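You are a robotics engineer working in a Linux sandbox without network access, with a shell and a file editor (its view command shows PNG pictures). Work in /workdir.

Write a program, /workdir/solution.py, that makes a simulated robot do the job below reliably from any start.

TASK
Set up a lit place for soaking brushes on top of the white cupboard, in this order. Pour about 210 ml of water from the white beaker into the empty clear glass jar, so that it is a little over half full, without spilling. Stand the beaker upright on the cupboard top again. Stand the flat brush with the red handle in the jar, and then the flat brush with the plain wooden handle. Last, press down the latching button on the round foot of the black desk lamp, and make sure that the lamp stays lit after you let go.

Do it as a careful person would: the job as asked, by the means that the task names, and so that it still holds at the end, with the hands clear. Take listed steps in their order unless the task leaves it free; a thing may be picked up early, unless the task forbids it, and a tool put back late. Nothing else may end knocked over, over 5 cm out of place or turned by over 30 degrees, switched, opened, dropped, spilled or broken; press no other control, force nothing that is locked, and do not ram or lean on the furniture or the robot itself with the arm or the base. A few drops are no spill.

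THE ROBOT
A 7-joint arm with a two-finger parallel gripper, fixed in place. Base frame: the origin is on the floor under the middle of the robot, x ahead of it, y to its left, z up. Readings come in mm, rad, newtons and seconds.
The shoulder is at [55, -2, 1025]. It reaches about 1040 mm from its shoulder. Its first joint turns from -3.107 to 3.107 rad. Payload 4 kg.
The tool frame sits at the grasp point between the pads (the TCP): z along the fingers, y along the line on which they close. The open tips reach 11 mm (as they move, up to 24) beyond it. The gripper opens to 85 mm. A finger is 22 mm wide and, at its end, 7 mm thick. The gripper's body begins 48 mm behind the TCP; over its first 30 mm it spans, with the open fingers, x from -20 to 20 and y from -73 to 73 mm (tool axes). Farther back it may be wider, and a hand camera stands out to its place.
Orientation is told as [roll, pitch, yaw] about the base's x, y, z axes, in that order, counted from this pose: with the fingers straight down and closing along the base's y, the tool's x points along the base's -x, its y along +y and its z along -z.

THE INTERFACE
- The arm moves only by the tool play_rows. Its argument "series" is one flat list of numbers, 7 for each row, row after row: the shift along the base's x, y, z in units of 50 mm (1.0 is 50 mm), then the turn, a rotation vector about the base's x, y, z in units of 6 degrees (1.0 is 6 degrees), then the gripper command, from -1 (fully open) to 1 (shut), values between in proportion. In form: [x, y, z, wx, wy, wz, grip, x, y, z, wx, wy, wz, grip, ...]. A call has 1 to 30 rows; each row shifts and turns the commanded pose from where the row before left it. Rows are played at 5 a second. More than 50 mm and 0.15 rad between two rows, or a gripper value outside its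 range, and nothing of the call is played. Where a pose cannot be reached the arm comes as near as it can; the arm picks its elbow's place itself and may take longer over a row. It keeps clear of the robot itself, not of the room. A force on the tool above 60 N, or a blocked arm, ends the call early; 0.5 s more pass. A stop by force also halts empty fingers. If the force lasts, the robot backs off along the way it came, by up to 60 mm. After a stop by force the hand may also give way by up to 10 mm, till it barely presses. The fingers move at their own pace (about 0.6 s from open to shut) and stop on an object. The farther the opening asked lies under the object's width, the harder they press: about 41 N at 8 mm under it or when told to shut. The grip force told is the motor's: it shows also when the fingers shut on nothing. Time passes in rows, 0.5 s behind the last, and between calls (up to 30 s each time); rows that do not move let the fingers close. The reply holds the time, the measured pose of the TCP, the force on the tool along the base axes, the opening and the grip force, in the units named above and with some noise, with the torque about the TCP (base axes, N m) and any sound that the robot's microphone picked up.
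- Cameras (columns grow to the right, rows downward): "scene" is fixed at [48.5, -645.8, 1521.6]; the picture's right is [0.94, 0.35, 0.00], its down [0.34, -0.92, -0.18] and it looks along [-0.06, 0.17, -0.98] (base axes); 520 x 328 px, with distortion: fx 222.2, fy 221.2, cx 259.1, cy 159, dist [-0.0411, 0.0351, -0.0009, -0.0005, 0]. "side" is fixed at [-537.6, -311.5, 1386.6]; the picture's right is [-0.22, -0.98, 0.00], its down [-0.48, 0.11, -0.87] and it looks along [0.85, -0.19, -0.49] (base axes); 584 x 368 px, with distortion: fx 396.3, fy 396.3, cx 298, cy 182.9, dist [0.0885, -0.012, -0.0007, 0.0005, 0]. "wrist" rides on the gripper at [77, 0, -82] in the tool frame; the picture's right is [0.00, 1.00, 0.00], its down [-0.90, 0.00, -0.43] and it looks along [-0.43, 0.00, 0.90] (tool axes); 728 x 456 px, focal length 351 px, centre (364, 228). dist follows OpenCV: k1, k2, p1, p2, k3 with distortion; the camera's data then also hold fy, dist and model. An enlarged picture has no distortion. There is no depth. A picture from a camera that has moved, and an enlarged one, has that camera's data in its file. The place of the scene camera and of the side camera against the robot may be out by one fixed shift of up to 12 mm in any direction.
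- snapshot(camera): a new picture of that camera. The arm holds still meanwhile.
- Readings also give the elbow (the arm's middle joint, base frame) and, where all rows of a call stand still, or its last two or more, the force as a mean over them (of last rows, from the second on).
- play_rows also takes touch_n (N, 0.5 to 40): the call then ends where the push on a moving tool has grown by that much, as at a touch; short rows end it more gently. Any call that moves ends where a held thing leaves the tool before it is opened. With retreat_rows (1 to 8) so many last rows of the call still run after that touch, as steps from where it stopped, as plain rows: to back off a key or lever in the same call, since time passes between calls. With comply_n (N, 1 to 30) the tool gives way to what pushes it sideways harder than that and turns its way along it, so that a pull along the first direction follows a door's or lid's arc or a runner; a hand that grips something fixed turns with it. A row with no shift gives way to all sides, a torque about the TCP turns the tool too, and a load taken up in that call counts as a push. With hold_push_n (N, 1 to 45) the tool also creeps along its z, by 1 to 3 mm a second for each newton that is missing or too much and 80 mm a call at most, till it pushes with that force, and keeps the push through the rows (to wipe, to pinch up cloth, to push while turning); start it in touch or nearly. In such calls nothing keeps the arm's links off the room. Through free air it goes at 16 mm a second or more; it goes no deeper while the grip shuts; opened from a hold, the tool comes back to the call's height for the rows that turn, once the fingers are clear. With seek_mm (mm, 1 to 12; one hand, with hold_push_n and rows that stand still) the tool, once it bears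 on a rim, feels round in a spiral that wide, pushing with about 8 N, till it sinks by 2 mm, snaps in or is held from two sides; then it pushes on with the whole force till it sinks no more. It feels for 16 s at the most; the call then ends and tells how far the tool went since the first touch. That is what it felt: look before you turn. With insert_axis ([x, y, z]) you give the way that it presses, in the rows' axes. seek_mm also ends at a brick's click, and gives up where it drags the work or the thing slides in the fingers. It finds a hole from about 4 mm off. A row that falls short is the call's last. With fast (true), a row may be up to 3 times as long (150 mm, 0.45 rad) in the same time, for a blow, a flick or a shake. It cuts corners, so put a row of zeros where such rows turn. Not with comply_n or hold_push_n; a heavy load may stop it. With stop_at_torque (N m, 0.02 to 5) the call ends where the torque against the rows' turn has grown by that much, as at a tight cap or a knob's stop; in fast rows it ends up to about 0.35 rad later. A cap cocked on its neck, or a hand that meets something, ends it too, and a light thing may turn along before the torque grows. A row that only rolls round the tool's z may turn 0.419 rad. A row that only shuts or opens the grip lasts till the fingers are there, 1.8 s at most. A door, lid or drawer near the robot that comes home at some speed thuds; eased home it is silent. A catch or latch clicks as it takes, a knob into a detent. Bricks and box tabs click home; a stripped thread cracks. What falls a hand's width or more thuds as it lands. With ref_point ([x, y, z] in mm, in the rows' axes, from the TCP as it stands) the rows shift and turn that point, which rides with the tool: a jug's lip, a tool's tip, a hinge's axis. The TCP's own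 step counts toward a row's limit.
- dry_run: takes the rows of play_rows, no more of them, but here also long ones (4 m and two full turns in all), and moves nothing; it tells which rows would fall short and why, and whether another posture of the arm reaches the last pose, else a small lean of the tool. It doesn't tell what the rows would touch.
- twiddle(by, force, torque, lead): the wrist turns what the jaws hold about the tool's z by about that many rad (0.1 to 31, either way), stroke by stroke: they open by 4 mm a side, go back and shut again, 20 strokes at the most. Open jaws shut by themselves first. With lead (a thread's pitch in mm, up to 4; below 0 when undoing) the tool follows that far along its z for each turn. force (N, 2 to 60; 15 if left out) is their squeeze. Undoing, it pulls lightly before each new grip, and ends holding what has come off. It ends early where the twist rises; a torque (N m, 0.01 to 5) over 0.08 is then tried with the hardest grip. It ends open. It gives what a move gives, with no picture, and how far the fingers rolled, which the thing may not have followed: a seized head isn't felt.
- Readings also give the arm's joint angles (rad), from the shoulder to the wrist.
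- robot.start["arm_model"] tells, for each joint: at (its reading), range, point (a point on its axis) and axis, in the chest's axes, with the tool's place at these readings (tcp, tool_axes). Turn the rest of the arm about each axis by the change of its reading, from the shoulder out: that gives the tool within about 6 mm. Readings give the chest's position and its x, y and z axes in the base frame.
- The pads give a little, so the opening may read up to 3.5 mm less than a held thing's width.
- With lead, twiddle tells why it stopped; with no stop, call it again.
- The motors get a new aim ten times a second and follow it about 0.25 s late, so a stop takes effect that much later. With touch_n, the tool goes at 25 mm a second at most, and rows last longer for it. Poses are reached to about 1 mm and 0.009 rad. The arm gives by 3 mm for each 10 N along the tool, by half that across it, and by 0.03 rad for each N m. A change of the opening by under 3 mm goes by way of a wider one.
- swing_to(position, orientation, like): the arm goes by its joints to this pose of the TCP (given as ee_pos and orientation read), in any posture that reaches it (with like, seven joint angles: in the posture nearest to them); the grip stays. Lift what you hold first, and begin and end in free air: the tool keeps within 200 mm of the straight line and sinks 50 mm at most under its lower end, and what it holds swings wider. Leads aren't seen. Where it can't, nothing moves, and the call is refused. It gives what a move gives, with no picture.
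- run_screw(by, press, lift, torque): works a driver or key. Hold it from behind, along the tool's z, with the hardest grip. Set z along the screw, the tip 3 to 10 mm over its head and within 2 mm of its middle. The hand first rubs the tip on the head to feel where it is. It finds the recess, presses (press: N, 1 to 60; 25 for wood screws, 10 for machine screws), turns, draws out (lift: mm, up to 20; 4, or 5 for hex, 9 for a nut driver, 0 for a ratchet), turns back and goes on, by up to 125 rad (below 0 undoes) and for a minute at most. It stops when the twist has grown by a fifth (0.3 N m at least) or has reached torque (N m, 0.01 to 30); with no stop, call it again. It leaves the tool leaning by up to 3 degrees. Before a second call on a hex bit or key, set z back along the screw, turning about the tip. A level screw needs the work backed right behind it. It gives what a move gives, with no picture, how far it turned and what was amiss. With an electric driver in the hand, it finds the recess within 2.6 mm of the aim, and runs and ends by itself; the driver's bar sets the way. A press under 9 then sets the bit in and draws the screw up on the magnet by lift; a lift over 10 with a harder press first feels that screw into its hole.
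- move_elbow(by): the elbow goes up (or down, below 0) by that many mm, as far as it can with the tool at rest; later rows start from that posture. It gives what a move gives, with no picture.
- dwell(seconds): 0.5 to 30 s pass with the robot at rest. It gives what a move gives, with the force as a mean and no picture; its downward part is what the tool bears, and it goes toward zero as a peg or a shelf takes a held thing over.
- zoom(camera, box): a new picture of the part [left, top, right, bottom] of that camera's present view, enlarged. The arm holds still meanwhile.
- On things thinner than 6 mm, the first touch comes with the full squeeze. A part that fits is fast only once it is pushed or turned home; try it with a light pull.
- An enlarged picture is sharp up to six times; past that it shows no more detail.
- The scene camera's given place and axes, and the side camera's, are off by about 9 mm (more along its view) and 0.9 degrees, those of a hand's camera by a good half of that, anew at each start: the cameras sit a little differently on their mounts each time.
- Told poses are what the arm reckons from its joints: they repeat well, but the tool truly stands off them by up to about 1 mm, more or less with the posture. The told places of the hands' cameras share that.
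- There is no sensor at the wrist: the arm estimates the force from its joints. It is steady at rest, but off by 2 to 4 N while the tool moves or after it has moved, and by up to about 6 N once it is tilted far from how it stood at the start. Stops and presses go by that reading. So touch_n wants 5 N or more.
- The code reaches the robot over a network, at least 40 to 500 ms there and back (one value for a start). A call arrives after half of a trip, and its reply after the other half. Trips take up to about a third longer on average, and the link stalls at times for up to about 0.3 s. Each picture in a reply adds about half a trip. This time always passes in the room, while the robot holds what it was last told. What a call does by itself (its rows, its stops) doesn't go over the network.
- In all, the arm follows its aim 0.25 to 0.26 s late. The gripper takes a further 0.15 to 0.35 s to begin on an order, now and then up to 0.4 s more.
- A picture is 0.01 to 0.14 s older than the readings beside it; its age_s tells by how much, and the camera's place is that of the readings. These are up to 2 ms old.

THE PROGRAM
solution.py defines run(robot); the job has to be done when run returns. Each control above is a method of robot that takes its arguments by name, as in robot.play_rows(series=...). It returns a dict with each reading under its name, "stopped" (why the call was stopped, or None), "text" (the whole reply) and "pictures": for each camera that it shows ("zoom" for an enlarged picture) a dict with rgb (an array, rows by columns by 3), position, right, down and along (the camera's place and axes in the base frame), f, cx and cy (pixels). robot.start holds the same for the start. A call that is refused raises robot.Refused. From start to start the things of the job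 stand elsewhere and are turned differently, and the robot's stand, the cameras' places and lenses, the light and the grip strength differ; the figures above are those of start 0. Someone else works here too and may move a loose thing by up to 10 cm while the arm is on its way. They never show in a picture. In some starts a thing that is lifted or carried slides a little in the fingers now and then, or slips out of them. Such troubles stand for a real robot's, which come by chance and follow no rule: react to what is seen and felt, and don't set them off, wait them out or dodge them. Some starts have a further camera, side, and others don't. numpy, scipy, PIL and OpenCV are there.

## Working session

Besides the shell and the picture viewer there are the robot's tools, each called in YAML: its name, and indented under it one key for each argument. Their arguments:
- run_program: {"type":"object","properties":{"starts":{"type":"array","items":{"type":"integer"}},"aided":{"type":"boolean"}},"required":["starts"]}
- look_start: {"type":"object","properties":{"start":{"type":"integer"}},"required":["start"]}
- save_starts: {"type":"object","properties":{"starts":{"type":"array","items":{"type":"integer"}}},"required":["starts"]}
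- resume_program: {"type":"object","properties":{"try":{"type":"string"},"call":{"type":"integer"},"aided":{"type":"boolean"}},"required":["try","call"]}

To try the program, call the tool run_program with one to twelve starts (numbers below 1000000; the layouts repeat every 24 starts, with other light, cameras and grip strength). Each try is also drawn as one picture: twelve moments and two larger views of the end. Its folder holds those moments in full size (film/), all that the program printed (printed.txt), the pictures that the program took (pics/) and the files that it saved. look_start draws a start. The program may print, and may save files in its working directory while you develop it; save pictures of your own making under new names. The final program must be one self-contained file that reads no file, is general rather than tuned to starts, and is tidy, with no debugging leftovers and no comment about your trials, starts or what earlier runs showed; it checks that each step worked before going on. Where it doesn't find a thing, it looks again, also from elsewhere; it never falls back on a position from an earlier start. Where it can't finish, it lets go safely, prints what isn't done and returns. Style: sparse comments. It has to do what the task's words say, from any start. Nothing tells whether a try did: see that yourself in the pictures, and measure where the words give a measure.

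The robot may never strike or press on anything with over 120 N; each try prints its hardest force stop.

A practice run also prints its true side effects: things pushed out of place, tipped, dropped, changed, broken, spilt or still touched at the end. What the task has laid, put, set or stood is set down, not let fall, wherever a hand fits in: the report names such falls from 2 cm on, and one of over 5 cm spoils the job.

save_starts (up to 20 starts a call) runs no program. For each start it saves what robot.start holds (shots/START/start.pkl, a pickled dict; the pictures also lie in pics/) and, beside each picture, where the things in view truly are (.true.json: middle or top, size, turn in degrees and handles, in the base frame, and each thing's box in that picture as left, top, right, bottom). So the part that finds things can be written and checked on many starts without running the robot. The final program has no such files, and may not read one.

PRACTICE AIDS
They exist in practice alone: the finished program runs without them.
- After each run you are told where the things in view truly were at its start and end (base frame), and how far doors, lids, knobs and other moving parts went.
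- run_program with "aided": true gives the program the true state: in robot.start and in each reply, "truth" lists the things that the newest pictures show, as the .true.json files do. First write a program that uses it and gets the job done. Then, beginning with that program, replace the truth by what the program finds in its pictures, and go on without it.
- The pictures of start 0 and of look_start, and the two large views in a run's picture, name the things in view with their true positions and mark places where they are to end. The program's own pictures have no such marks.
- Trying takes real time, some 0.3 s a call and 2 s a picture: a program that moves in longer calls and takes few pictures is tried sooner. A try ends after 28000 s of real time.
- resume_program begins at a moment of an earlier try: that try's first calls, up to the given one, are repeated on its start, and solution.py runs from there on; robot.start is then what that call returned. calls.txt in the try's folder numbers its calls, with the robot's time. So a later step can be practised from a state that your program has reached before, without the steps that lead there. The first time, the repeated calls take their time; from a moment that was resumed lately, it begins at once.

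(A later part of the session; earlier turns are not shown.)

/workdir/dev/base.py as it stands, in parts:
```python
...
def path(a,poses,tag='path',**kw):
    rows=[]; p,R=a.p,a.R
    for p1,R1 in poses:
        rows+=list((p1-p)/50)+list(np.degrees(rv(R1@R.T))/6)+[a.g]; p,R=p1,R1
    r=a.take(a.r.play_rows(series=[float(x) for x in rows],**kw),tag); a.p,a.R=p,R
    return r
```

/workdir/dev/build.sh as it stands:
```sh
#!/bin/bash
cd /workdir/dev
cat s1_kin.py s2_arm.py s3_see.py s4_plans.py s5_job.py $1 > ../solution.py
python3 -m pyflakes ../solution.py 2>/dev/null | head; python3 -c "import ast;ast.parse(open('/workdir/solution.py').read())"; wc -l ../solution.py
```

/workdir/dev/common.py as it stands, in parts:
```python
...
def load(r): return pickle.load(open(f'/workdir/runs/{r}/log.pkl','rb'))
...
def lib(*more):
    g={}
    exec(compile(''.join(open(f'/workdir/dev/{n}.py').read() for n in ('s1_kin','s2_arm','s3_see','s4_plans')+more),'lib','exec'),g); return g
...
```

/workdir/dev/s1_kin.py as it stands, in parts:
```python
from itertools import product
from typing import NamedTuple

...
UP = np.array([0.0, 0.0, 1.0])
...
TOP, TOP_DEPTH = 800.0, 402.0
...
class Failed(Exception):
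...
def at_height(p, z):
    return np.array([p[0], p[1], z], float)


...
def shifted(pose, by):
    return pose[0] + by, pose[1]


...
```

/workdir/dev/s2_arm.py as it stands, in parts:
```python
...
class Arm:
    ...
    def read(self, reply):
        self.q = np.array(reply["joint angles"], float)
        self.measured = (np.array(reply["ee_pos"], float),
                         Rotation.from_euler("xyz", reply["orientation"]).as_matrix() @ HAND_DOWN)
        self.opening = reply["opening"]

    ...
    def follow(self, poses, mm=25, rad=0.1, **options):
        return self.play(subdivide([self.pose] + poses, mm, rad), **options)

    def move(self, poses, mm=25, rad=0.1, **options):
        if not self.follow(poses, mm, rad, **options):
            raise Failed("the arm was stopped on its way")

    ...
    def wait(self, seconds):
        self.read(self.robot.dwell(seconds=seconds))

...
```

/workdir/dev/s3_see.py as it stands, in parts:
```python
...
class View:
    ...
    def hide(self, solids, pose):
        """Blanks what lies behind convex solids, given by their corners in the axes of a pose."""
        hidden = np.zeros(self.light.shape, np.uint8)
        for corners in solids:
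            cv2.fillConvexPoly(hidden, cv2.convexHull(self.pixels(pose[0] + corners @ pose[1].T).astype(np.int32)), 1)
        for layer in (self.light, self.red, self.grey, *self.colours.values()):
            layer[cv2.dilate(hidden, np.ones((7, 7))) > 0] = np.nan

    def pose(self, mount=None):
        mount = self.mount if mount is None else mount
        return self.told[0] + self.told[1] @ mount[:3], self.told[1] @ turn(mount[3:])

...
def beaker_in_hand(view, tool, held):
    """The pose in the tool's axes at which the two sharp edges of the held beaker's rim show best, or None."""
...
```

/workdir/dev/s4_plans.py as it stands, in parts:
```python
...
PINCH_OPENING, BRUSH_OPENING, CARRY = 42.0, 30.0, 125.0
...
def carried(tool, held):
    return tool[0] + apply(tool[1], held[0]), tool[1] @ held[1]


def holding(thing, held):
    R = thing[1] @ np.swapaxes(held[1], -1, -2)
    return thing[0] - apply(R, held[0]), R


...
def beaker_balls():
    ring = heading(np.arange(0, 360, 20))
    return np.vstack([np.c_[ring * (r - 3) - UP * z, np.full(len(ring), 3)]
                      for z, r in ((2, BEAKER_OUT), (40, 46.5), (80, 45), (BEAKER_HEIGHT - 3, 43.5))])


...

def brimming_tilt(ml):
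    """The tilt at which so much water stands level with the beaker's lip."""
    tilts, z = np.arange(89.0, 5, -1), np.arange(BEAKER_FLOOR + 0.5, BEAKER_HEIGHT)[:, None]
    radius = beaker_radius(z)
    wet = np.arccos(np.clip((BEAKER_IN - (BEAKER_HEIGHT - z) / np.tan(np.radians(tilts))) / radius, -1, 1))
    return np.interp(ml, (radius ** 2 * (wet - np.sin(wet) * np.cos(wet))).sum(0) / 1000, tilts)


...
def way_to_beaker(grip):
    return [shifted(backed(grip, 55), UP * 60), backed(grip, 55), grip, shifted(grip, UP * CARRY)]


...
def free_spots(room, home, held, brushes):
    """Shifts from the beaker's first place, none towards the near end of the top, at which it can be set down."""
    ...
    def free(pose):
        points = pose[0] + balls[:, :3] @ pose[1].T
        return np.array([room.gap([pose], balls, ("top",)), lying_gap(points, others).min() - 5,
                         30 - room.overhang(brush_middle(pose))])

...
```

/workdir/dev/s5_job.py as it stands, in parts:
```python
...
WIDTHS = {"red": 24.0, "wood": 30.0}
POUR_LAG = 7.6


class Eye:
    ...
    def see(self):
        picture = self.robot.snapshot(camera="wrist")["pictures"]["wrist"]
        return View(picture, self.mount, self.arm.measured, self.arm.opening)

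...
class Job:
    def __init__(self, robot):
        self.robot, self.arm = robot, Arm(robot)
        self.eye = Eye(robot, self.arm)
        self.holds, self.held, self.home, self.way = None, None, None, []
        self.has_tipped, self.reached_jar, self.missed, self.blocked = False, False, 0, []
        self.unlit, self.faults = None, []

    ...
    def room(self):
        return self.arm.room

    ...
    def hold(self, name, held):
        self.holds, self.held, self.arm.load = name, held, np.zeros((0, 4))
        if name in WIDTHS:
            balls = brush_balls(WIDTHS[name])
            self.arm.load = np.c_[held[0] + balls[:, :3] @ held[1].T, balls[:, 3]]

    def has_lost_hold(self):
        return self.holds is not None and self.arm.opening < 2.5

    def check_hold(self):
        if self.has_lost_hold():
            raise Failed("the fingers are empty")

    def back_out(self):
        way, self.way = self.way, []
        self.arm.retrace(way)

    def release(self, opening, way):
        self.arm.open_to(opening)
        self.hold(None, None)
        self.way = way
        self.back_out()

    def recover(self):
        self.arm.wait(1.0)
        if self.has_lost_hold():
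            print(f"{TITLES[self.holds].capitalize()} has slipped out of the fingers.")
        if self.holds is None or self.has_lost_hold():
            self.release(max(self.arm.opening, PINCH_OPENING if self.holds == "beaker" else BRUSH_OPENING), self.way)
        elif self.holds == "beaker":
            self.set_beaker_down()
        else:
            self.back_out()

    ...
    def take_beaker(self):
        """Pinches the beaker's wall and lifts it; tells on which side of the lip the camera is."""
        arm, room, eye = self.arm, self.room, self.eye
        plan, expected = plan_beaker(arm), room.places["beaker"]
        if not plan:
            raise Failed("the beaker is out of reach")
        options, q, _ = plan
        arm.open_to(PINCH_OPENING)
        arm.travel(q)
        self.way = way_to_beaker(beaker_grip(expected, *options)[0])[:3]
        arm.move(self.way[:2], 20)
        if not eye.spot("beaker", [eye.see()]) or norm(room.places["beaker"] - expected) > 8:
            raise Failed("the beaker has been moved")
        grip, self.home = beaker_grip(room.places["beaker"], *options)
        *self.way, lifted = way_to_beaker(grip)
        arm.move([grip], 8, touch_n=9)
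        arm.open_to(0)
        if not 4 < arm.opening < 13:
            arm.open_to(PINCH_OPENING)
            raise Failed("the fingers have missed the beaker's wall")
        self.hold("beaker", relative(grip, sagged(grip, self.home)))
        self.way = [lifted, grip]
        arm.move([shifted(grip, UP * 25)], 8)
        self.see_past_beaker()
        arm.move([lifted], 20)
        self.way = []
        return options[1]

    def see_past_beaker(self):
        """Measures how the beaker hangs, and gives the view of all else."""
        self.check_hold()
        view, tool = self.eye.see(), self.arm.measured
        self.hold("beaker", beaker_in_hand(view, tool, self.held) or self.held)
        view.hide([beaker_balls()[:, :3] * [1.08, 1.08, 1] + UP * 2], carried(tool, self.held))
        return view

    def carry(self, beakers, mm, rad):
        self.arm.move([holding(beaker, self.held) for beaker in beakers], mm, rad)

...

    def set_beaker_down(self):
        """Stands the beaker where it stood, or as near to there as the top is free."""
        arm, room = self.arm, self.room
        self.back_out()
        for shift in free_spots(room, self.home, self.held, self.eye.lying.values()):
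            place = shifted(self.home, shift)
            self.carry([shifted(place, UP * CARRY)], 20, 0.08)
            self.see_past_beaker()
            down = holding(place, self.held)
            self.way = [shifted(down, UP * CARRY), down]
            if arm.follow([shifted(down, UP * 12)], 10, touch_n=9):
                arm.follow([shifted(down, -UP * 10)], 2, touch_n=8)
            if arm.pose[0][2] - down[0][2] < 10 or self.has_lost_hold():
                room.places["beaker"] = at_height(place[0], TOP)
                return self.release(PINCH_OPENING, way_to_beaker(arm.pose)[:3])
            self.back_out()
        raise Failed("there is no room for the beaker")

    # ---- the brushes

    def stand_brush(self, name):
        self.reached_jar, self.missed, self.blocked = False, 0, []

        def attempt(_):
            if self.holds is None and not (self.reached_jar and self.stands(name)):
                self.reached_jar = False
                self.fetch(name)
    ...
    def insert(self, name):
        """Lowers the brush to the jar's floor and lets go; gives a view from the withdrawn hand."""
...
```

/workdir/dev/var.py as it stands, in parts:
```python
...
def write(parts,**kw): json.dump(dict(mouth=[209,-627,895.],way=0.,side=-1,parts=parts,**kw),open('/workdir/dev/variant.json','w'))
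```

```bash
cd /workdir/dev; python3 - <<'E'
s=open('s5_job.py').read()
def rep(a,b):
    global s
    assert s.count(a)==1,(s.count(a),a)
    s=s.replace(a,b)
rep('''    def recover(self):
        self.arm.wait(1.0)
''','''    def recover(self):
        for _ in range(2):
            with suppress(Failed, self.robot.Refused):
                return self.make_safe()
        self.make_safe()

    def make_safe(self):
        self.arm.wait(1.0)
''')
rep('''        self.has_tipped, self.reached_jar, self.missed, self.blocked = False, False, 0, []
''','''        self.has_tipped, self.pinch_doubts = False, 0
        self.reached_jar, self.missed, self.blocked = False, 0, []
''')
rep('''        arm.move([shifted(grip, UP * 25)], 8)
        self.see_past_beaker()
''','''        arm.move([shifted(grip, UP * 25)], 8)
        if not self.beaker_hangs_well(eye.see()):
            self.lower_beaker(self.home)
            raise Failed("the beaker has slid in the fingers")
''')
a=s.index("    def see_past_beaker(self)"); b=s.index("    def carry(self")
s=s[:a]+'''    def beaker_hangs_well(self, view):
        """Measures how the beaker hangs. If its rim is not found, it is taken to have slid to the fingertips."""
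        self.check_hold()
        held, thin = beaker_in_hand(view, self.arm.measured, self.held), self.arm.opening < LEAST_PINCH
        if held is None and (thin or self.pinch_doubts < 2):
            self.pinch_doubts += 1
            held = at_fingertips(self.held)
        self.hold("beaker", held or self.held)
        return pinch_depth(self.held) > 0

    def see_past_beaker(self):
        view = self.eye.see()
        if not self.beaker_hangs_well(view):
            raise Failed("the beaker has slid in the fingers")
        view.hide([beaker_balls()[:, :3] * [1.08, 1.08, 1] + UP * 2], carried(self.arm.measured, self.held))
        return view

'''+s[b:]
a=s.index("    def set_beaker_down(self)"); b=s.index("    # ---- the brushes")
s=s[:a]+'''    def set_beaker_down(self):
        """Stands the beaker where it stood, or as near to there as the top is free."""
        self.back_out()
        for shift in free_spots(self.room, self.home, self.held, self.eye.lying.values()):
            place = shifted(self.home, shift)
            self.carry([shifted(place, UP * CARRY)], 20, 0.08)
            self.beaker_hangs_well(self.eye.see())
            if self.lower_beaker(place):
                return
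            self.back_out()
        raise Failed("there is no room for the beaker")

    def lower_beaker(self, place):
        """Lets go once the top is felt to bear the beaker. False if something higher is met."""
        arm, down = self.arm, holding(place, self.held)
        self.way = [shifted(down, UP * CARRY), down]
        if arm.follow([shifted(down, UP * 12)], 10, touch_n=9):
            arm.follow([shifted(down, UP * (pinch_depth(self.held) - 20))], 2, touch_n=8)
        if arm.pose[0][2] - down[0][2] > 10 and not self.has_lost_hold():
            return False
        self.room.places["beaker"] = at_height(place[0], TOP)
        self.release(PINCH_OPENING, way_to_beaker(arm.pose)[:3])
        return True

'''+s[b:]
rep('''        if not 4 < arm.opening < 13:
''','''        if not LEAST_PINCH < arm.opening < 13:
''')
rep("POUR_LAG = 7.6\n","POUR_LAG, LEAST_PINCH = 7.6, 4.7\n")
open('s5_job.py','w').write(s)
s=open('s4_plans.py').read()
rep('''def brimming_tilt(ml):''','''def pinch_depth(held):
    """How far the TCP is below the held beaker's rim."""
    return held[0] @ held[1][:, 2]


def at_fingertips(held):
    return shifted(held, -held[1][:, 2] * (pinch_depth(held) + 14))


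def brimming_tilt(ml):''')
open('s4_plans.py','w').write(s)
s=open('s1_kin.py').read()
rep("from itertools import product\n","from contextlib import suppress\nfrom itertools import product\n")
open('s1_kin.py','w').write(s)
E
python3 - <<'E'
import sys; sys.path.insert(0,'/workdir/dev')
from common import *
import glob,os
g=lib(); ds=[]
for r in sorted(glob.glob('/workdir/runs/03[349]_*')):
    if not os.path.exists(r+'/log.pkl'): continue
    L=load(os.path.basename(r))
    d=[g['pinch_depth'](e[5]) for e in L if e[5] is not None and abs(e[5][0][1])>30]
    ds.append((d[0],min(d),max(d)))
ds=np.array(ds); print(ds.min(0),ds.max(0),np.sort(ds[:,1]))
E
./build.sh trace.py; awk 'length>120' s*_*.py
```

```text
[11.96  6.17 11.96] [11.96 11.96 12.68] [ 6.17  7.03  7.87  8.02  8.14  8.22  8.46  8.55  8.6   8.66  8.82  8.93  9.07  9.1   9.24  9.27  9.31  9.37  9.38  9.48  9.55  9.74  9.78  9.94 10.12 10.32 10.34 10.39 10.49 10.52 10.54 10.59 10.85
 11.43 11.96]
1929 ../solution.py
```

```bash
cd /workdir; ls; ls dev; ls runs | tail -30; wc -l dev/s*_*.py solution.py; cat dev/build.sh
```

```text
dev
mont.py
pics
runs
shots
solution.py
start0
summ.py
summ2.py
aid.py
badA.pkl
badB.pkl
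badC.pkl
bak1
bak2
base.py
build.sh
common.py
ends.py
kin0.py
m1.py
margins.py
mk_bh.py
mounts.pkl
ortho.py
p1.py
p2.py
p3.py
p4.py
p5.py
pourtest.py
pv.py
s1_kin.py
s2_arm.py
s3_see.py
s4_plans.old
s4_plans.py
s5_job.py
show.py
t_bad.py
t_bad2.py
t_bh.py
t_bh2.py
t_bh3.py
t_bh4.py
t_brush.py
t_brush2.py
t_brush3.py
t_brush4.py
t_btn.py
t_chk.py
t_front.py
t_front2.py
t_front3.py
t_front4.py
t_front5.py
t_gap.py
t_hand.py
t_held.py
t_held2.py
t_held3.py
t_held4.py
t_held5.py
t_held6.py
t_held7.py
t_held8.py
t_held9.py
t_ik.py
t_inhand.py
t_jarlast.py
t_kin.py
t_l0.py
t_land.py
t_mask.py
t_mem.py
t_ortho.py
t_over.py
t_plan.py
t_plan2.py
t_plan3.py
t_plan4.py
t_plan5.py
t_rad.py
t_ready.py
t_ring.py
t_show.py
t_slide.py
t_water.py
trace.py
var.py
variant.json
x_drag.py
x_lift.py
x_slip.py
034_start181
034_start182
034_start183
034_start184
035_start172
035_start173
035_start178
035_start182
036_start178
036_start182
037_start172
037_start178
037_start182
037_start183
038_start175
038_start178
038_start182
038_start183
039_start185
039_start186
039_start187
039_start188
039_start189
039_start190
039_start191
039_start192
039_start193
039_start194
039_start195
039_start196
   192 dev/s1_kin.py
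   231 dev/s2_arm.py
   440 dev/s3_see.py
   379 dev/s4_plans.py
   616 dev/s5_job.py
  1929 solution.py
  3787 total
#!/bin/bash
cd /workdir/dev
cat s1_kin.py s2_arm.py s3_see.py s4_plans.py s5_job.py $1 > ../solution.py
python3 -m pyflakes ../solution.py 2>/dev/null | head; python3 -c "import ast;ast.parse(open('/workdir/solution.py').read())"; wc -l ../solution.py
```

```bash
cd /workdir/dev; cat s5_job.py
```

```text
# ---------------------------------------------------------------- the job

TITLES = {"beaker": "the beaker", "jar": "the jar", "foot": "the lamp",
          "red": "the red brush", "wood": "the wooden brush"}
WIDTHS = {"red": 24.0, "wood": 30.0}
POUR_LAG, LEAST_PINCH = 7.6, 4.7


class Eye:
    """Finds things with the hand's camera and keeps the room's model up to date."""

    def __init__(self, robot, arm):
        self.robot, self.arm, self.room = robot, arm, None
        self.mount = np.zeros(6)
        self.sightings = {name: [] for name in RINGS}
        self.lying = {}

    def see(self):
        picture = self.robot.snapshot(camera="wrist")["pictures"]["wrist"]
        return View(picture, self.mount, self.arm.measured, self.arm.opening)

    def look(self, *place, **wishes):
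        """A view as plan_look is asked for it, or None if the hand cannot get there."""
        q = plan_look(self.arm, *place, **wishes)
        if q is None:
            return None
        try:
            self.arm.travel(q)
        except NoWay:
            return None
        return self.see()

    def middle(self, name):
        if name in self.room.places:
            return self.room.places[name] + UP * RINGS[name].height
        return brush_middle(self.lying[name]) if name in self.lying else None

    def strip(self, point, half_length):
        """A rectangle over the whole depth of the top."""
        room = self.room
        middle = room.front + room.along * dot(point - room.front, room.along) - room.out * (TOP_DEPTH / 2 - 15)
        return middle, (room.along, room.out), (half_length, TOP_DEPTH / 2 + 20)

    def spot(self, name, views, anywhere=False):
        """Notes where the views show a thing, if they do; it is sought near its last place or anywhere."""
        if name in WIDTHS:
            areas = [self.strip(view.aim(), 450) if anywhere else self.strip(self.middle(name), 240) for view in views]
            brush, _, sure = max((search_brush(view, name, *area) for view, area in zip(views, areas)),
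                                 key=lambda found: found[1])
            if brush is not None and (sure or anywhere):
                self.lying[name] = brush
                return True
            return False
        ring, series, seen = RINGS[name], self.sightings[name], []
        for view in views:
            area = self.strip(view.aim(), 520) if anywhere else (self.middle(name), np.eye(3), (115, 115))
            centre, radius, share = search_ring(view, ring, *area)
            if share > ring.least_share:
                seen.append((share, view, centre, trace_ring(view, ring, centre, radius)))
        for _, view, centre, pixels in sorted(seen, key=lambda found: found[0]):
            place = at_height(centre, TOP) if pixels is None else ring_place(view, ring, pixels)[0]
            if series and norm(place - self.room.places[name]) > 25:
                series.clear()
            self.room.places[name] = place
            if pixels is not None:
                series.append((view, ring, pixels))
        return bool(seen)

    def sweep(self, names, further=0.0, nearer=0.0):
        """Looks over the top, with the views shifted further along it and nearer to its front by so much."""
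        room, views = self.room, []
        start = room.front + room.along * (dot(self.arm.kinematics.shoulder - room.front, room.along) + further)
        for along, back in ((30, 330), (60, 170), (260, 250)):
            view = self.look(start + room.along * along - room.out * (back - nearer), 420, 15, facing=-room.out)
            if view:
                views.append(view)
                self.spot("foot", [view], "foot" not in room.places)
        if not views:
            raise Failed("the hand cannot look over the top")
        for name in names:
            self.spot(name, views, True)
        return views

    def find(self, name, distance, slant, unlike=(), like=None):
        """A near view of a thing. Where it does not show, the hand looks from other sides and over the whole top."""
        unlike, misses = list(unlike), 0
        for _ in range(8):
            if misses in (2, 4, 6) or self.middle(name) is None:
                self.sweep([name], *((120, 0), (-50, 60), (70, 130), (0, 0))[misses // 2])
            target, wider = self.middle(name), misses % 2
            view = target is not None and self.look(target, distance * (1 + 0.3 * wider), slant + 12 * wider, (name,),
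                                                    unlike, like, beam=45 if name in RINGS else 25)
            if not view or not self.spot(name, [view]):
                misses += 1
                unlike.append(self.arm.pose[1])
            elif norm(self.middle(name) - target) < 45:
                return view
        raise Failed(f"{TITLES[name]} is not to be seen")

    def find_cupboard(self):
        arm, pictures = self.arm, self.robot.start["pictures"]
        shoulder, (p, R) = arm.kinematics.shoulder, arm.pose
        views = [View(pictures["wrist"], self.mount, arm.measured, arm.opening)]
        inward = unit(level(shoulder - p))
        front = find_front(views, shoulder)
        for roll, pitch in ((50, 0), (-50, 0), (0, 25), (0, -25)):
            if front is None:
                arm.move([(p + 40 * (inward + UP), turn_about(np.cross(inward, UP), pitch) @ turn_about(UP, roll) @ R)])
                views.append(self.see())
                front = find_front(views, shoulder)
        if front is None:
            raise Failed("the cupboard is not to be seen")
        fixed = [View(picture) for camera, picture in pictures.items() if camera != "wrist"]
        self.room = arm.room = Room(*front, [view.told[0] for view in fixed])
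        for view in sorted(fixed, key=lambda view: -view.told[1][2, 2]) + views:
            centre, _, share = search_ring(view, RINGS["foot"], *self.strip(shoulder, 900))
            if share > RINGS["foot"].least_share:
                self.room.places["foot"] = at_height(centre, TOP)

    def note_front(self, views):
        front = find_front(views, self.arm.kinematics.shoulder)
        if front:
            self.room.set_front(*front)

    def survey(self):
        """Finds everything, and the camera's offset on its mount from how the rims show in different views."""
        room, names = self.room, ("jar", "beaker")
        views = self.sweep(names)
        self.note_front(views)
        for name in names:
            self.find(name, 190, 8)
            self.find(name, 240, 30, [self.arm.pose[1]])
        series = [self.sightings[name] for name in names]
        if min(map(len, series)) < 2:
            raise Failed("the rims do not show clearly")
        self.mount[:] = fit_mount(series)
        places = np.array([[ring_place(*sighting)[0] for sighting in sightings[-2:]] for sightings in series])
        if norm(places[:, 0] - places[:, 1]).max() > 3:
            for sightings in series:
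                sightings.clear()
            raise Failed("the views do not agree")
        room.places.update(zip(names, places.mean(1)))
        self.note_front(views)
        for name in ("foot", *WIDTHS):
            self.spot(name, views, True)

    def water_in(self, name):
        """The millilitres in the jar or the beaker, once two views agree on the level; else None."""
        heights, unlike = [], []
        for slant in (32, 24, 40, 32, 20, 36):
            view = self.find(name, 230, slant, unlike)
            unlike.append(self.arm.pose[1])
            height = water_level(view, name, self.room.places[name])
            if height is not None:
                agreeing = [other for other in heights if abs(other - height) < 2.5]
                if agreeing:
                    return water_ml(name, np.mean(agreeing + [height]))
                heights.append(height)
        return None

    def standing(self, name, views=()):
        """The ends of a brush if it stands in the jar, else None."""
        views, unlike = list(views), []
        for slant in (35, 45, 25):
            view = self.look(self.room.places["jar"] + UP * 120, 310, slant, skip=("jar", "standing"), unlike=unlike)
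            unlike.append(self.arm.pose[1])
            if view and self.spot("jar", [view]):
                views = views[-1:] + [view]
                ends, mark = search_standing(views, name, self.room.places["jar"])
                if mark > 0.47:
                    return ends
        return None

    def find_button(self):
        """The button's top, once two views agree on it. While it is in doubt, the whole foot is kept in view."""
        view, foot, unlike = self.find("foot", 280, 25), self.room.places["foot"], []
        button, margin = search_button(view, foot)
        for slant in (15, 40, 28, 15, 35, 22):
            view = self.look(button if margin > 0.12 else foot + UP * BUTTON_HEIGHT, 180, slant, ("foot",), unlike)
            unlike.append(self.arm.pose[1])
            if view:
                before, (button, margin) = button, search_button(view, foot)
                if margin > 0.1 and norm(button - before) < 6:
                    return button
        raise Failed("the lamp's button is not to be seen")


class Job:
    def __init__(self, robot):
        self.robot, self.arm = robot, Arm(robot)
        self.eye = Eye(robot, self.arm)
        self.holds, self.held, self.home, self.way = None, None, None, []
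        self.has_tipped, self.pinch_doubts = False, 0
        self.reached_jar, self.missed, self.blocked = False, 0, []
        self.unlit, self.faults = None, []

    @property
    def room(self):
        return self.arm.room

    def persist(self, step, tries):
        """Repeats a step, from a safe state, till it goes through."""
        for attempt in range(tries):
            try:
                return step(attempt)
            except (Failed, self.robot.Refused) as trouble:
                if attempt == tries - 1:
                    raise
                print(f"Trying again: {trouble}.")
                self.recover()

    def hold(self, name, held):
        self.holds, self.held, self.arm.load = name, held, np.zeros((0, 4))
        if name in WIDTHS:
            balls = brush_balls(WIDTHS[name])
            self.arm.load = np.c_[held[0] + balls[:, :3] @ held[1].T, balls[:, 3]]

    def has_lost_hold(self):
        return self.holds is not None and self.arm.opening < 2.5

    def check_hold(self):
        if self.has_lost_hold():
            raise Failed("the fingers are empty")

    def back_out(self):
        way, self.way = self.way, []
        self.arm.retrace(way)

    def release(self, opening, way):
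        self.arm.open_to(opening)
        self.hold(None, None)
        self.way = way
        self.back_out()

    def recover(self):
        for _ in range(2):
            with suppress(Failed, self.robot.Refused):
                return self.make_safe()
        self.make_safe()

    def make_safe(self):
        self.arm.wait(1.0)
        if self.has_lost_hold():
            print(f"{TITLES[self.holds].capitalize()} has slipped out of the fingers.")
        if self.holds is None or self.has_lost_hold():
            self.release(max(self.arm.opening, PINCH_OPENING if self.holds == "beaker" else BRUSH_OPENING), self.way)
        elif self.holds == "beaker":
            self.set_beaker_down()
        else:
            self.back_out()

    def let_go(self):
        self.recover()
        if self.holds:
            self.put_brush_back()

    def get_bearings(self):
        self.eye.find_cupboard()
        self.persist(lambda _: self.eye.survey(), 3)

    # ---- pouring

    def fill_jar(self):
        eye, at_first, filled = self.eye, 0.0, 0.0
        for _ in range(7):
            water = self.persist(lambda _: eye.water_in("beaker"), 2) or at_first - filled
            if water <= 0:
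                raise Failed("the water in the beaker is not to be seen")
            at_first, self.has_tipped = at_first or water, False
            try:
                self.pour(self.take_beaker(), water, WANTED_ML - filled)
                self.set_beaker_down()
            except (Failed, self.robot.Refused) as trouble:
                print(f"Pouring was interrupted: {trouble}.")
                self.recover()
                self.persist(lambda _: eye.find("jar", 220, 12), 2)
            if not self.has_tipped:
                continue
            left, in_jar = self.persist(lambda _: (eye.water_in("beaker"), eye.water_in("jar")), 2)
            if left is None and in_jar is None:
                raise Failed("the water is not to be seen")
            filled = max(in_jar or 0, 0 if left is None else filled + water - left)
            if filled > WANTED_ML - 25:
                print(f"The jar holds about {in_jar or filled:.0f} ml.")
                if left and in_jar and at_first - left - in_jar > 20:
                    self.faults.append(f"about {at_first - left - in_jar:.0f} ml of water seem to have been spilled")
                return
        raise Failed("too little water has reached the jar")

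    def take_beaker(self):
        """Pinches the beaker's wall and lifts it; tells on which side of the lip the camera is."""
        arm, room, eye = self.arm, self.room, self.eye
        plan, expected = plan_beaker(arm), room.places["beaker"]
        if not plan:
            raise Failed("the beaker is out of reach")
        options, q, _ = plan
        arm.open_to(PINCH_OPENING)
        arm.travel(q)
        self.way = way_to_beaker(beaker_grip(expected, *options)[0])[:3]
        arm.move(self.way[:2], 20)
        if not eye.spot("beaker", [eye.see()]) or norm(room.places["beaker"] - expected) > 8:
            raise Failed("the beaker has been moved")
        grip, self.home = beaker_grip(room.places["beaker"], *options)
        *self.way, lifted = way_to_beaker(grip)
        arm.move([grip], 8, touch_n=9)
        arm.open_to(0)
        if not LEAST_PINCH < arm.opening < 13:
            arm.open_to(PINCH_OPENING)
            raise Failed("the fingers have missed the beaker's wall")
        self.hold("beaker", relative(grip, sagged(grip, self.home)))
        self.way = [lifted, grip]
        arm.move([shifted(grip, UP * 25)], 8)
        if not self.beaker_hangs_well(eye.see()):
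            self.lower_beaker(self.home)
            raise Failed("the beaker has slid in the fingers")
        arm.move([lifted], 20)
        self.way = []
        return options[1]

    def beaker_hangs_well(self, view):
        """Measures how the beaker hangs. If its rim is not found, it is taken to have slid to the fingertips."""
        self.check_hold()
        held, thin = beaker_in_hand(view, self.arm.measured, self.held), self.arm.opening < LEAST_PINCH
        if held is None and (thin or self.pinch_doubts < 2):
            self.pinch_doubts += 1
            held = at_fingertips(self.held)
        self.hold("beaker", held or self.held)
        return pinch_depth(self.held) > 0

    def see_past_beaker(self):
        view = self.eye.see()
        if not self.beaker_hangs_well(view):
            raise Failed("the beaker has slid in the fingers")
        view.hide([beaker_balls()[:, :3] * [1.08, 1.08, 1] + UP * 2], carried(self.arm.measured, self.held))
        return view

    def carry(self, beakers, mm, rad):
        self.arm.move([holding(beaker, self.held) for beaker in beakers], mm, rad)

    def pour(self, side, water, wanted):
        room, onset, doubted = self.room, brimming_tilt(water), False
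        for _ in range(5):
            plan, expected = plan_pour(self.arm, self.held, side), room.places["jar"]
            if not plan:
                raise Failed("the beaker cannot be tipped over the jar")
            offset, way = plan
            self.carry(way_to_jar(expected + offset, way, side, onset - 5)[:1], 18, 0.06)
            if not self.eye.spot("jar", [self.see_past_beaker()]):
                raise Failed("the jar has been moved")
            if norm(room.places["jar"] - expected) > 6:
                doubted = False
                continue
            mouth = room.places["jar"] + offset
            path = way_to_jar(mouth, way, side, onset - 5)
            self.way = [holding(beaker, self.held) for beaker in path]
            self.carry(path[1:3], 15, 0.045)
            self.carry(path[3:4], 10, 0.03)
            self.see_past_beaker()
            self.carry(path[4:], 4, 0.01)
            self.arm.wait(1.5)
            if ring_shows(self.see_past_beaker(), RINGS["jar"], room.places["jar"]) or doubted:
                break
            doubted = True
            self.back_out()
        else:
            raise Failed("the jar does not stay in place")
        self.has_tipped = True
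        rows = pouring(mouth, way, onset, brimming_tilt(water - wanted) + POUR_LAG)
        if self.arm.play([holding(beaker, self.held) for beaker in rows]):
            self.arm.wait(2.0)
        self.carry([over_jar(mouth, way, 12, onset - 13, 18)], 10, 0.04)
        self.way = self.way[:3]
        self.back_out()

    def set_beaker_down(self):
        """Stands the beaker where it stood, or as near to there as the top is free."""
        self.back_out()
        for shift in free_spots(self.room, self.home, self.held, self.eye.lying.values()):
            place = shifted(self.home, shift)
            self.carry([shifted(place, UP * CARRY)], 20, 0.08)
            self.beaker_hangs_well(self.eye.see())
            if self.lower_beaker(place):
                return
            self.back_out()
        raise Failed("there is no room for the beaker")

    def lower_beaker(self, place):
        """Lets go once the top is felt to bear the beaker. False if something higher is met."""
        arm, down = self.arm, holding(place, self.held)
        self.way = [shifted(down, UP * CARRY), down]
        if arm.follow([shifted(down, UP * 12)], 10, touch_n=9):
            arm.follow([shifted(down, UP * (pinch_depth(self.held) - 20))], 2, touch_n=8)
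        if arm.pose[0][2] - down[0][2] > 10 and not self.has_lost_hold():
            return False
        self.room.places["beaker"] = at_height(place[0], TOP)
        self.release(PINCH_OPENING, way_to_beaker(arm.pose)[:3])
        return True

    # ---- the brushes

    def stand_brush(self, name):
        self.reached_jar, self.missed, self.blocked = False, 0, []

        def attempt(_):
            if self.holds is None and not (self.reached_jar and self.stands(name)):
                self.reached_jar = False
                self.fetch(name)
            if self.holds and not self.stands(name, [self.insert(name)]):
                raise Failed(f"{TITLES[name]} does not stand in the jar")

        self.persist(attempt, 8)

    def stands(self, name, views=()):
        ends = self.eye.standing(name, views)
        self.room.standing = self.room.standing[:list(WIDTHS).index(name)]
        if ends is not None:
            self.room.standing.append(ends)
            self.eye.lying.pop(name, None)
        return ends is not None

    def fetch(self, name):
        """Takes a brush up by its handle; one that lies awkwardly is first laid down anew or drawn clear."""
        arm, eye = self.arm, self.eye
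        for _ in range(5):
            view = eye.find(name, 300, 8)
            for other in set(eye.lying) - {name}:
                eye.spot(other, [view])
            scene = eye.lying[name], [brush for other, brush in eye.lying.items() if other != name], WIDTHS[name]
            if plan := plan_brush(arm, *scene):
                self.pick(name, *plan[:2])
                return self.back_out()
            if plan := plan_relay(arm, *scene):
                self.relay(name, *plan)
            elif plan := plan_drag(arm, *scene):
                self.drag(name, *plan)
            else:
                break
        raise Failed(f"{TITLES[name]} cannot be gripped where it lies")

    def relay(self, name, options, q, place, over_place):
        self.pick(name, options, q)
        if over_place is not None:
            self.back_out()
            self.arm.travel(over_place)
        self.lay(place)

    def drag(self, name, options, q, pull):
        arm = self.arm
        arm.open_to(0)
        arm.travel(q)
        hover, near, pressed = self.way = way_to_press(*options)
        arm.move([hover, near], 8, touch_n=9)
        arm.follow([pressed], 1.5, touch_n=6)
        arm.move([shifted(arm.pose, UP * 2)], 2)
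        start = arm.pose[0]
        arm.follow([shifted(arm.pose, pull)], 5, touch_n=9)
        drawn = level(arm.pose[0] - start)
        self.eye.lying[name] = shifted(self.eye.lying[name], drawn)
        self.way = [shifted(pose, drawn) for pose in self.way]
        self.back_out()

    def pick(self, name, options, q):
        arm, expected = self.arm, self.eye.lying[name]
        arm.open_to(BRUSH_OPENING)
        arm.travel(q)
        self.way = way_to_brush(brush_grip(expected, *options))[:3]
        arm.move(self.way[:2], 20)
        line = brush_middle(expected), -expected[1][:, 2]
        brush, mark, _ = fit_lying(self.eye.see(), name, *line, np.arange(-6, 7, 2.0))
        if mark < 0.42 or norm(brush[0] - expected[0]) > 9:
            raise Failed(f"{TITLES[name]} has been moved")
        *self.way, low, high = way_to_brush(brush_grip(brush, *options))
        grip = self.way[2]
        arm.move([shifted(grip, UP * 7)], 8, touch_n=9)
        arm.follow([shifted(grip, -UP * 9)], 1.5, touch_n=6)
        if arm.pose[0][2] - grip[0][2] > 4.5:
            raise Failed(f"something is in the way of the fingers at {TITLES[name]}")
        closing_drop = 1.0 - 10 * abs(grip[1][2, 1])
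        arm.move([shifted(arm.pose, UP * (1.0 + closing_drop - 0.7 * min(self.missed, 2)))], 3)
        arm.open_to(0)
        if not 6 < arm.opening < 13.5:
            self.missed += 1
            raise Failed(f"the fingers have missed {TITLES[name]}")
        self.hold(name, relative(arm.measured, brush))
        self.home, self.way = (brush, q), [high, low, grip]
        arm.move([low], 8)

    def see_brush(self, view):
        """Measures how the brush sits in the fingers, and tells by how much that has changed."""
        self.check_hold()
        before = self.held
        held, mark = brush_in_hand(View(view.picture, view.mount), self.arm.measured, self.holds, before)
        if mark > 0.3:
            self.hold(self.holds, held)
        return norm(self.held[0] - before[0])

    def lay(self, place):
        arm, name, down = self.arm, self.holds, holding(place, self.held)
        self.way = [shifted(arm.pose, UP * 80), arm.pose, *way_to_lay(arm.pose, down)]
        arm.move(self.way[2:4], 20)
        self.way = [shifted(down, UP * 100), down]
        if arm.follow([shifted(down, UP * 7)], 8, touch_n=9):
            arm.follow([shifted(down, -UP * 1.5)], 1.5, touch_n=6)
        self.eye.lying[name] = place
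        self.release(BRUSH_OPENING, way_to_brush(arm.pose)[:3])

    def put_brush_back(self):
        place, q = self.home
        self.arm.travel(q)
        self.lay(place)

    def insert(self, name):
        """Lowers the brush to the jar's floor and lets go; gives a view from the withdrawn hand."""
        arm, room, width = self.arm, self.room, WIDTHS[name]

        def planned():
            plan = plan_standing(arm, self.held, width, self.blocked)
            if not plan:
                self.put_brush_back()
                raise Failed(f"{TITLES[name]} cannot be stood up from this grip")
            return plan

        expected = room.places["jar"]
        view = self.eye.find("jar", 300, 20, like=planned()[1])
        self.see_brush(view)
        if room.standing and norm(room.places["jar"] - expected) > 10:
            self.stands("red", [view])
        self.reached_jar = True
        for _ in range(3):
            plan = planned()
            arm.travel(plan[1])
            if self.see_brush(self.eye.see()) < 12:
                break
        goal = standing_brush(room.places["jar"], *plan[0], width)
        above, entry, down, *away = way_into_jar(room.places["jar"], goal, self.held)
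        self.way = [above, entry, down]
        arm.move([above], 12)
        if arm.follow([entry, shifted(down, UP * 8)], 8, touch_n=7):
            arm.follow([shifted(down, -UP * 8)], 1.5, touch_n=5)
        self.check_hold()
        if arm.pose[0][2] - down[0][2] > 15:
            self.blocked.append(plan[0][0])
            raise Failed(f"{TITLES[name]} has met something in the jar")
        arm.move([shifted(arm.pose, UP * 1.5)], 2)
        self.release(BRUSH_OPENING, away[::-1] + [arm.pose])
        room.standing.append((goal[0], goal[0] + goal[1][:, 2] * BRUSH_LENGTH))
        return self.eye.see()

    # ---- the lamp

    def light_lamp(self):
        def attempt(count):
            if not self.lamp_is_lit():
                self.press_button(min(11 + 5 * count, 26))
                if not self.lamp_is_lit():
                    raise Failed("the lamp has not stayed lit")

        self.persist(attempt, 5)

    def lamp_is_lit(self):
        """Compares the view with the one taken from the same place before the first press."""
        if self.unlit is None:
            return False
        q, dark = self.unlit
        self.arm.open_to(0)
        self.arm.travel(q)
        self.arm.wait(3.0)
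        return brightening(dark, self.eye.see()) > 0.15

    def press_button(self, force):
        arm, eye = self.arm, self.eye
        button = eye.find_button()
        plan = plan_button(arm, button)
        if not plan:
            raise Failed("the lamp's button is out of reach")
        options, q, _ = plan
        arm.open_to(0)
        arm.travel(q)
        view = eye.see()
        self.unlit = self.unlit or (q, view)
        seen, margin = search_button(view, self.room.places["foot"])
        if margin > 0.1 and norm(seen - button) < 5:
            button = (button + seen) / 2
        hover, near, pressed = self.way = way_to_press(button, *options)
        arm.move([hover, near], 8, touch_n=9)
        arm.follow([shifted(pressed, -UP * (2 + 0.45 * force))], 1.5, touch_n=force)
        self.back_out()

    def check_jar(self):
        self.arm.open_to(85)
        for name in WIDTHS:
            if self.eye.standing(name) is None:
                raise Failed(f"{TITLES[name]} no longer stands in the jar")


def run(robot):
    job = Job(robot)
    steps = [("finding the things", job.get_bearings),
             ("pouring the water and standing the beaker down", job.fill_jar),
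             ("standing the red brush in the jar", lambda: job.stand_brush("red")),
             ("standing the wooden brush in the jar", lambda: job.stand_brush("wood")),
             ("switching the lamp on", job.light_lamp),
             ("checking that the brushes still stand", job.check_jar)]
    for done, (_, step) in enumerate(steps):
        try:
            step()
        except (Failed, robot.Refused) as trouble:
            print(f"Stopped: {trouble}. Not done: {'; '.join(title for title, _ in steps[done:])}.")
            try:
                job.let_go()
            except (Failed, robot.Refused) as trouble:
                print(f"The hand could not be cleared: {trouble}.")
            return
    print(", but ".join(["Both brushes stand in the water and the lamp is lit", *job.faults]) + ".")
```

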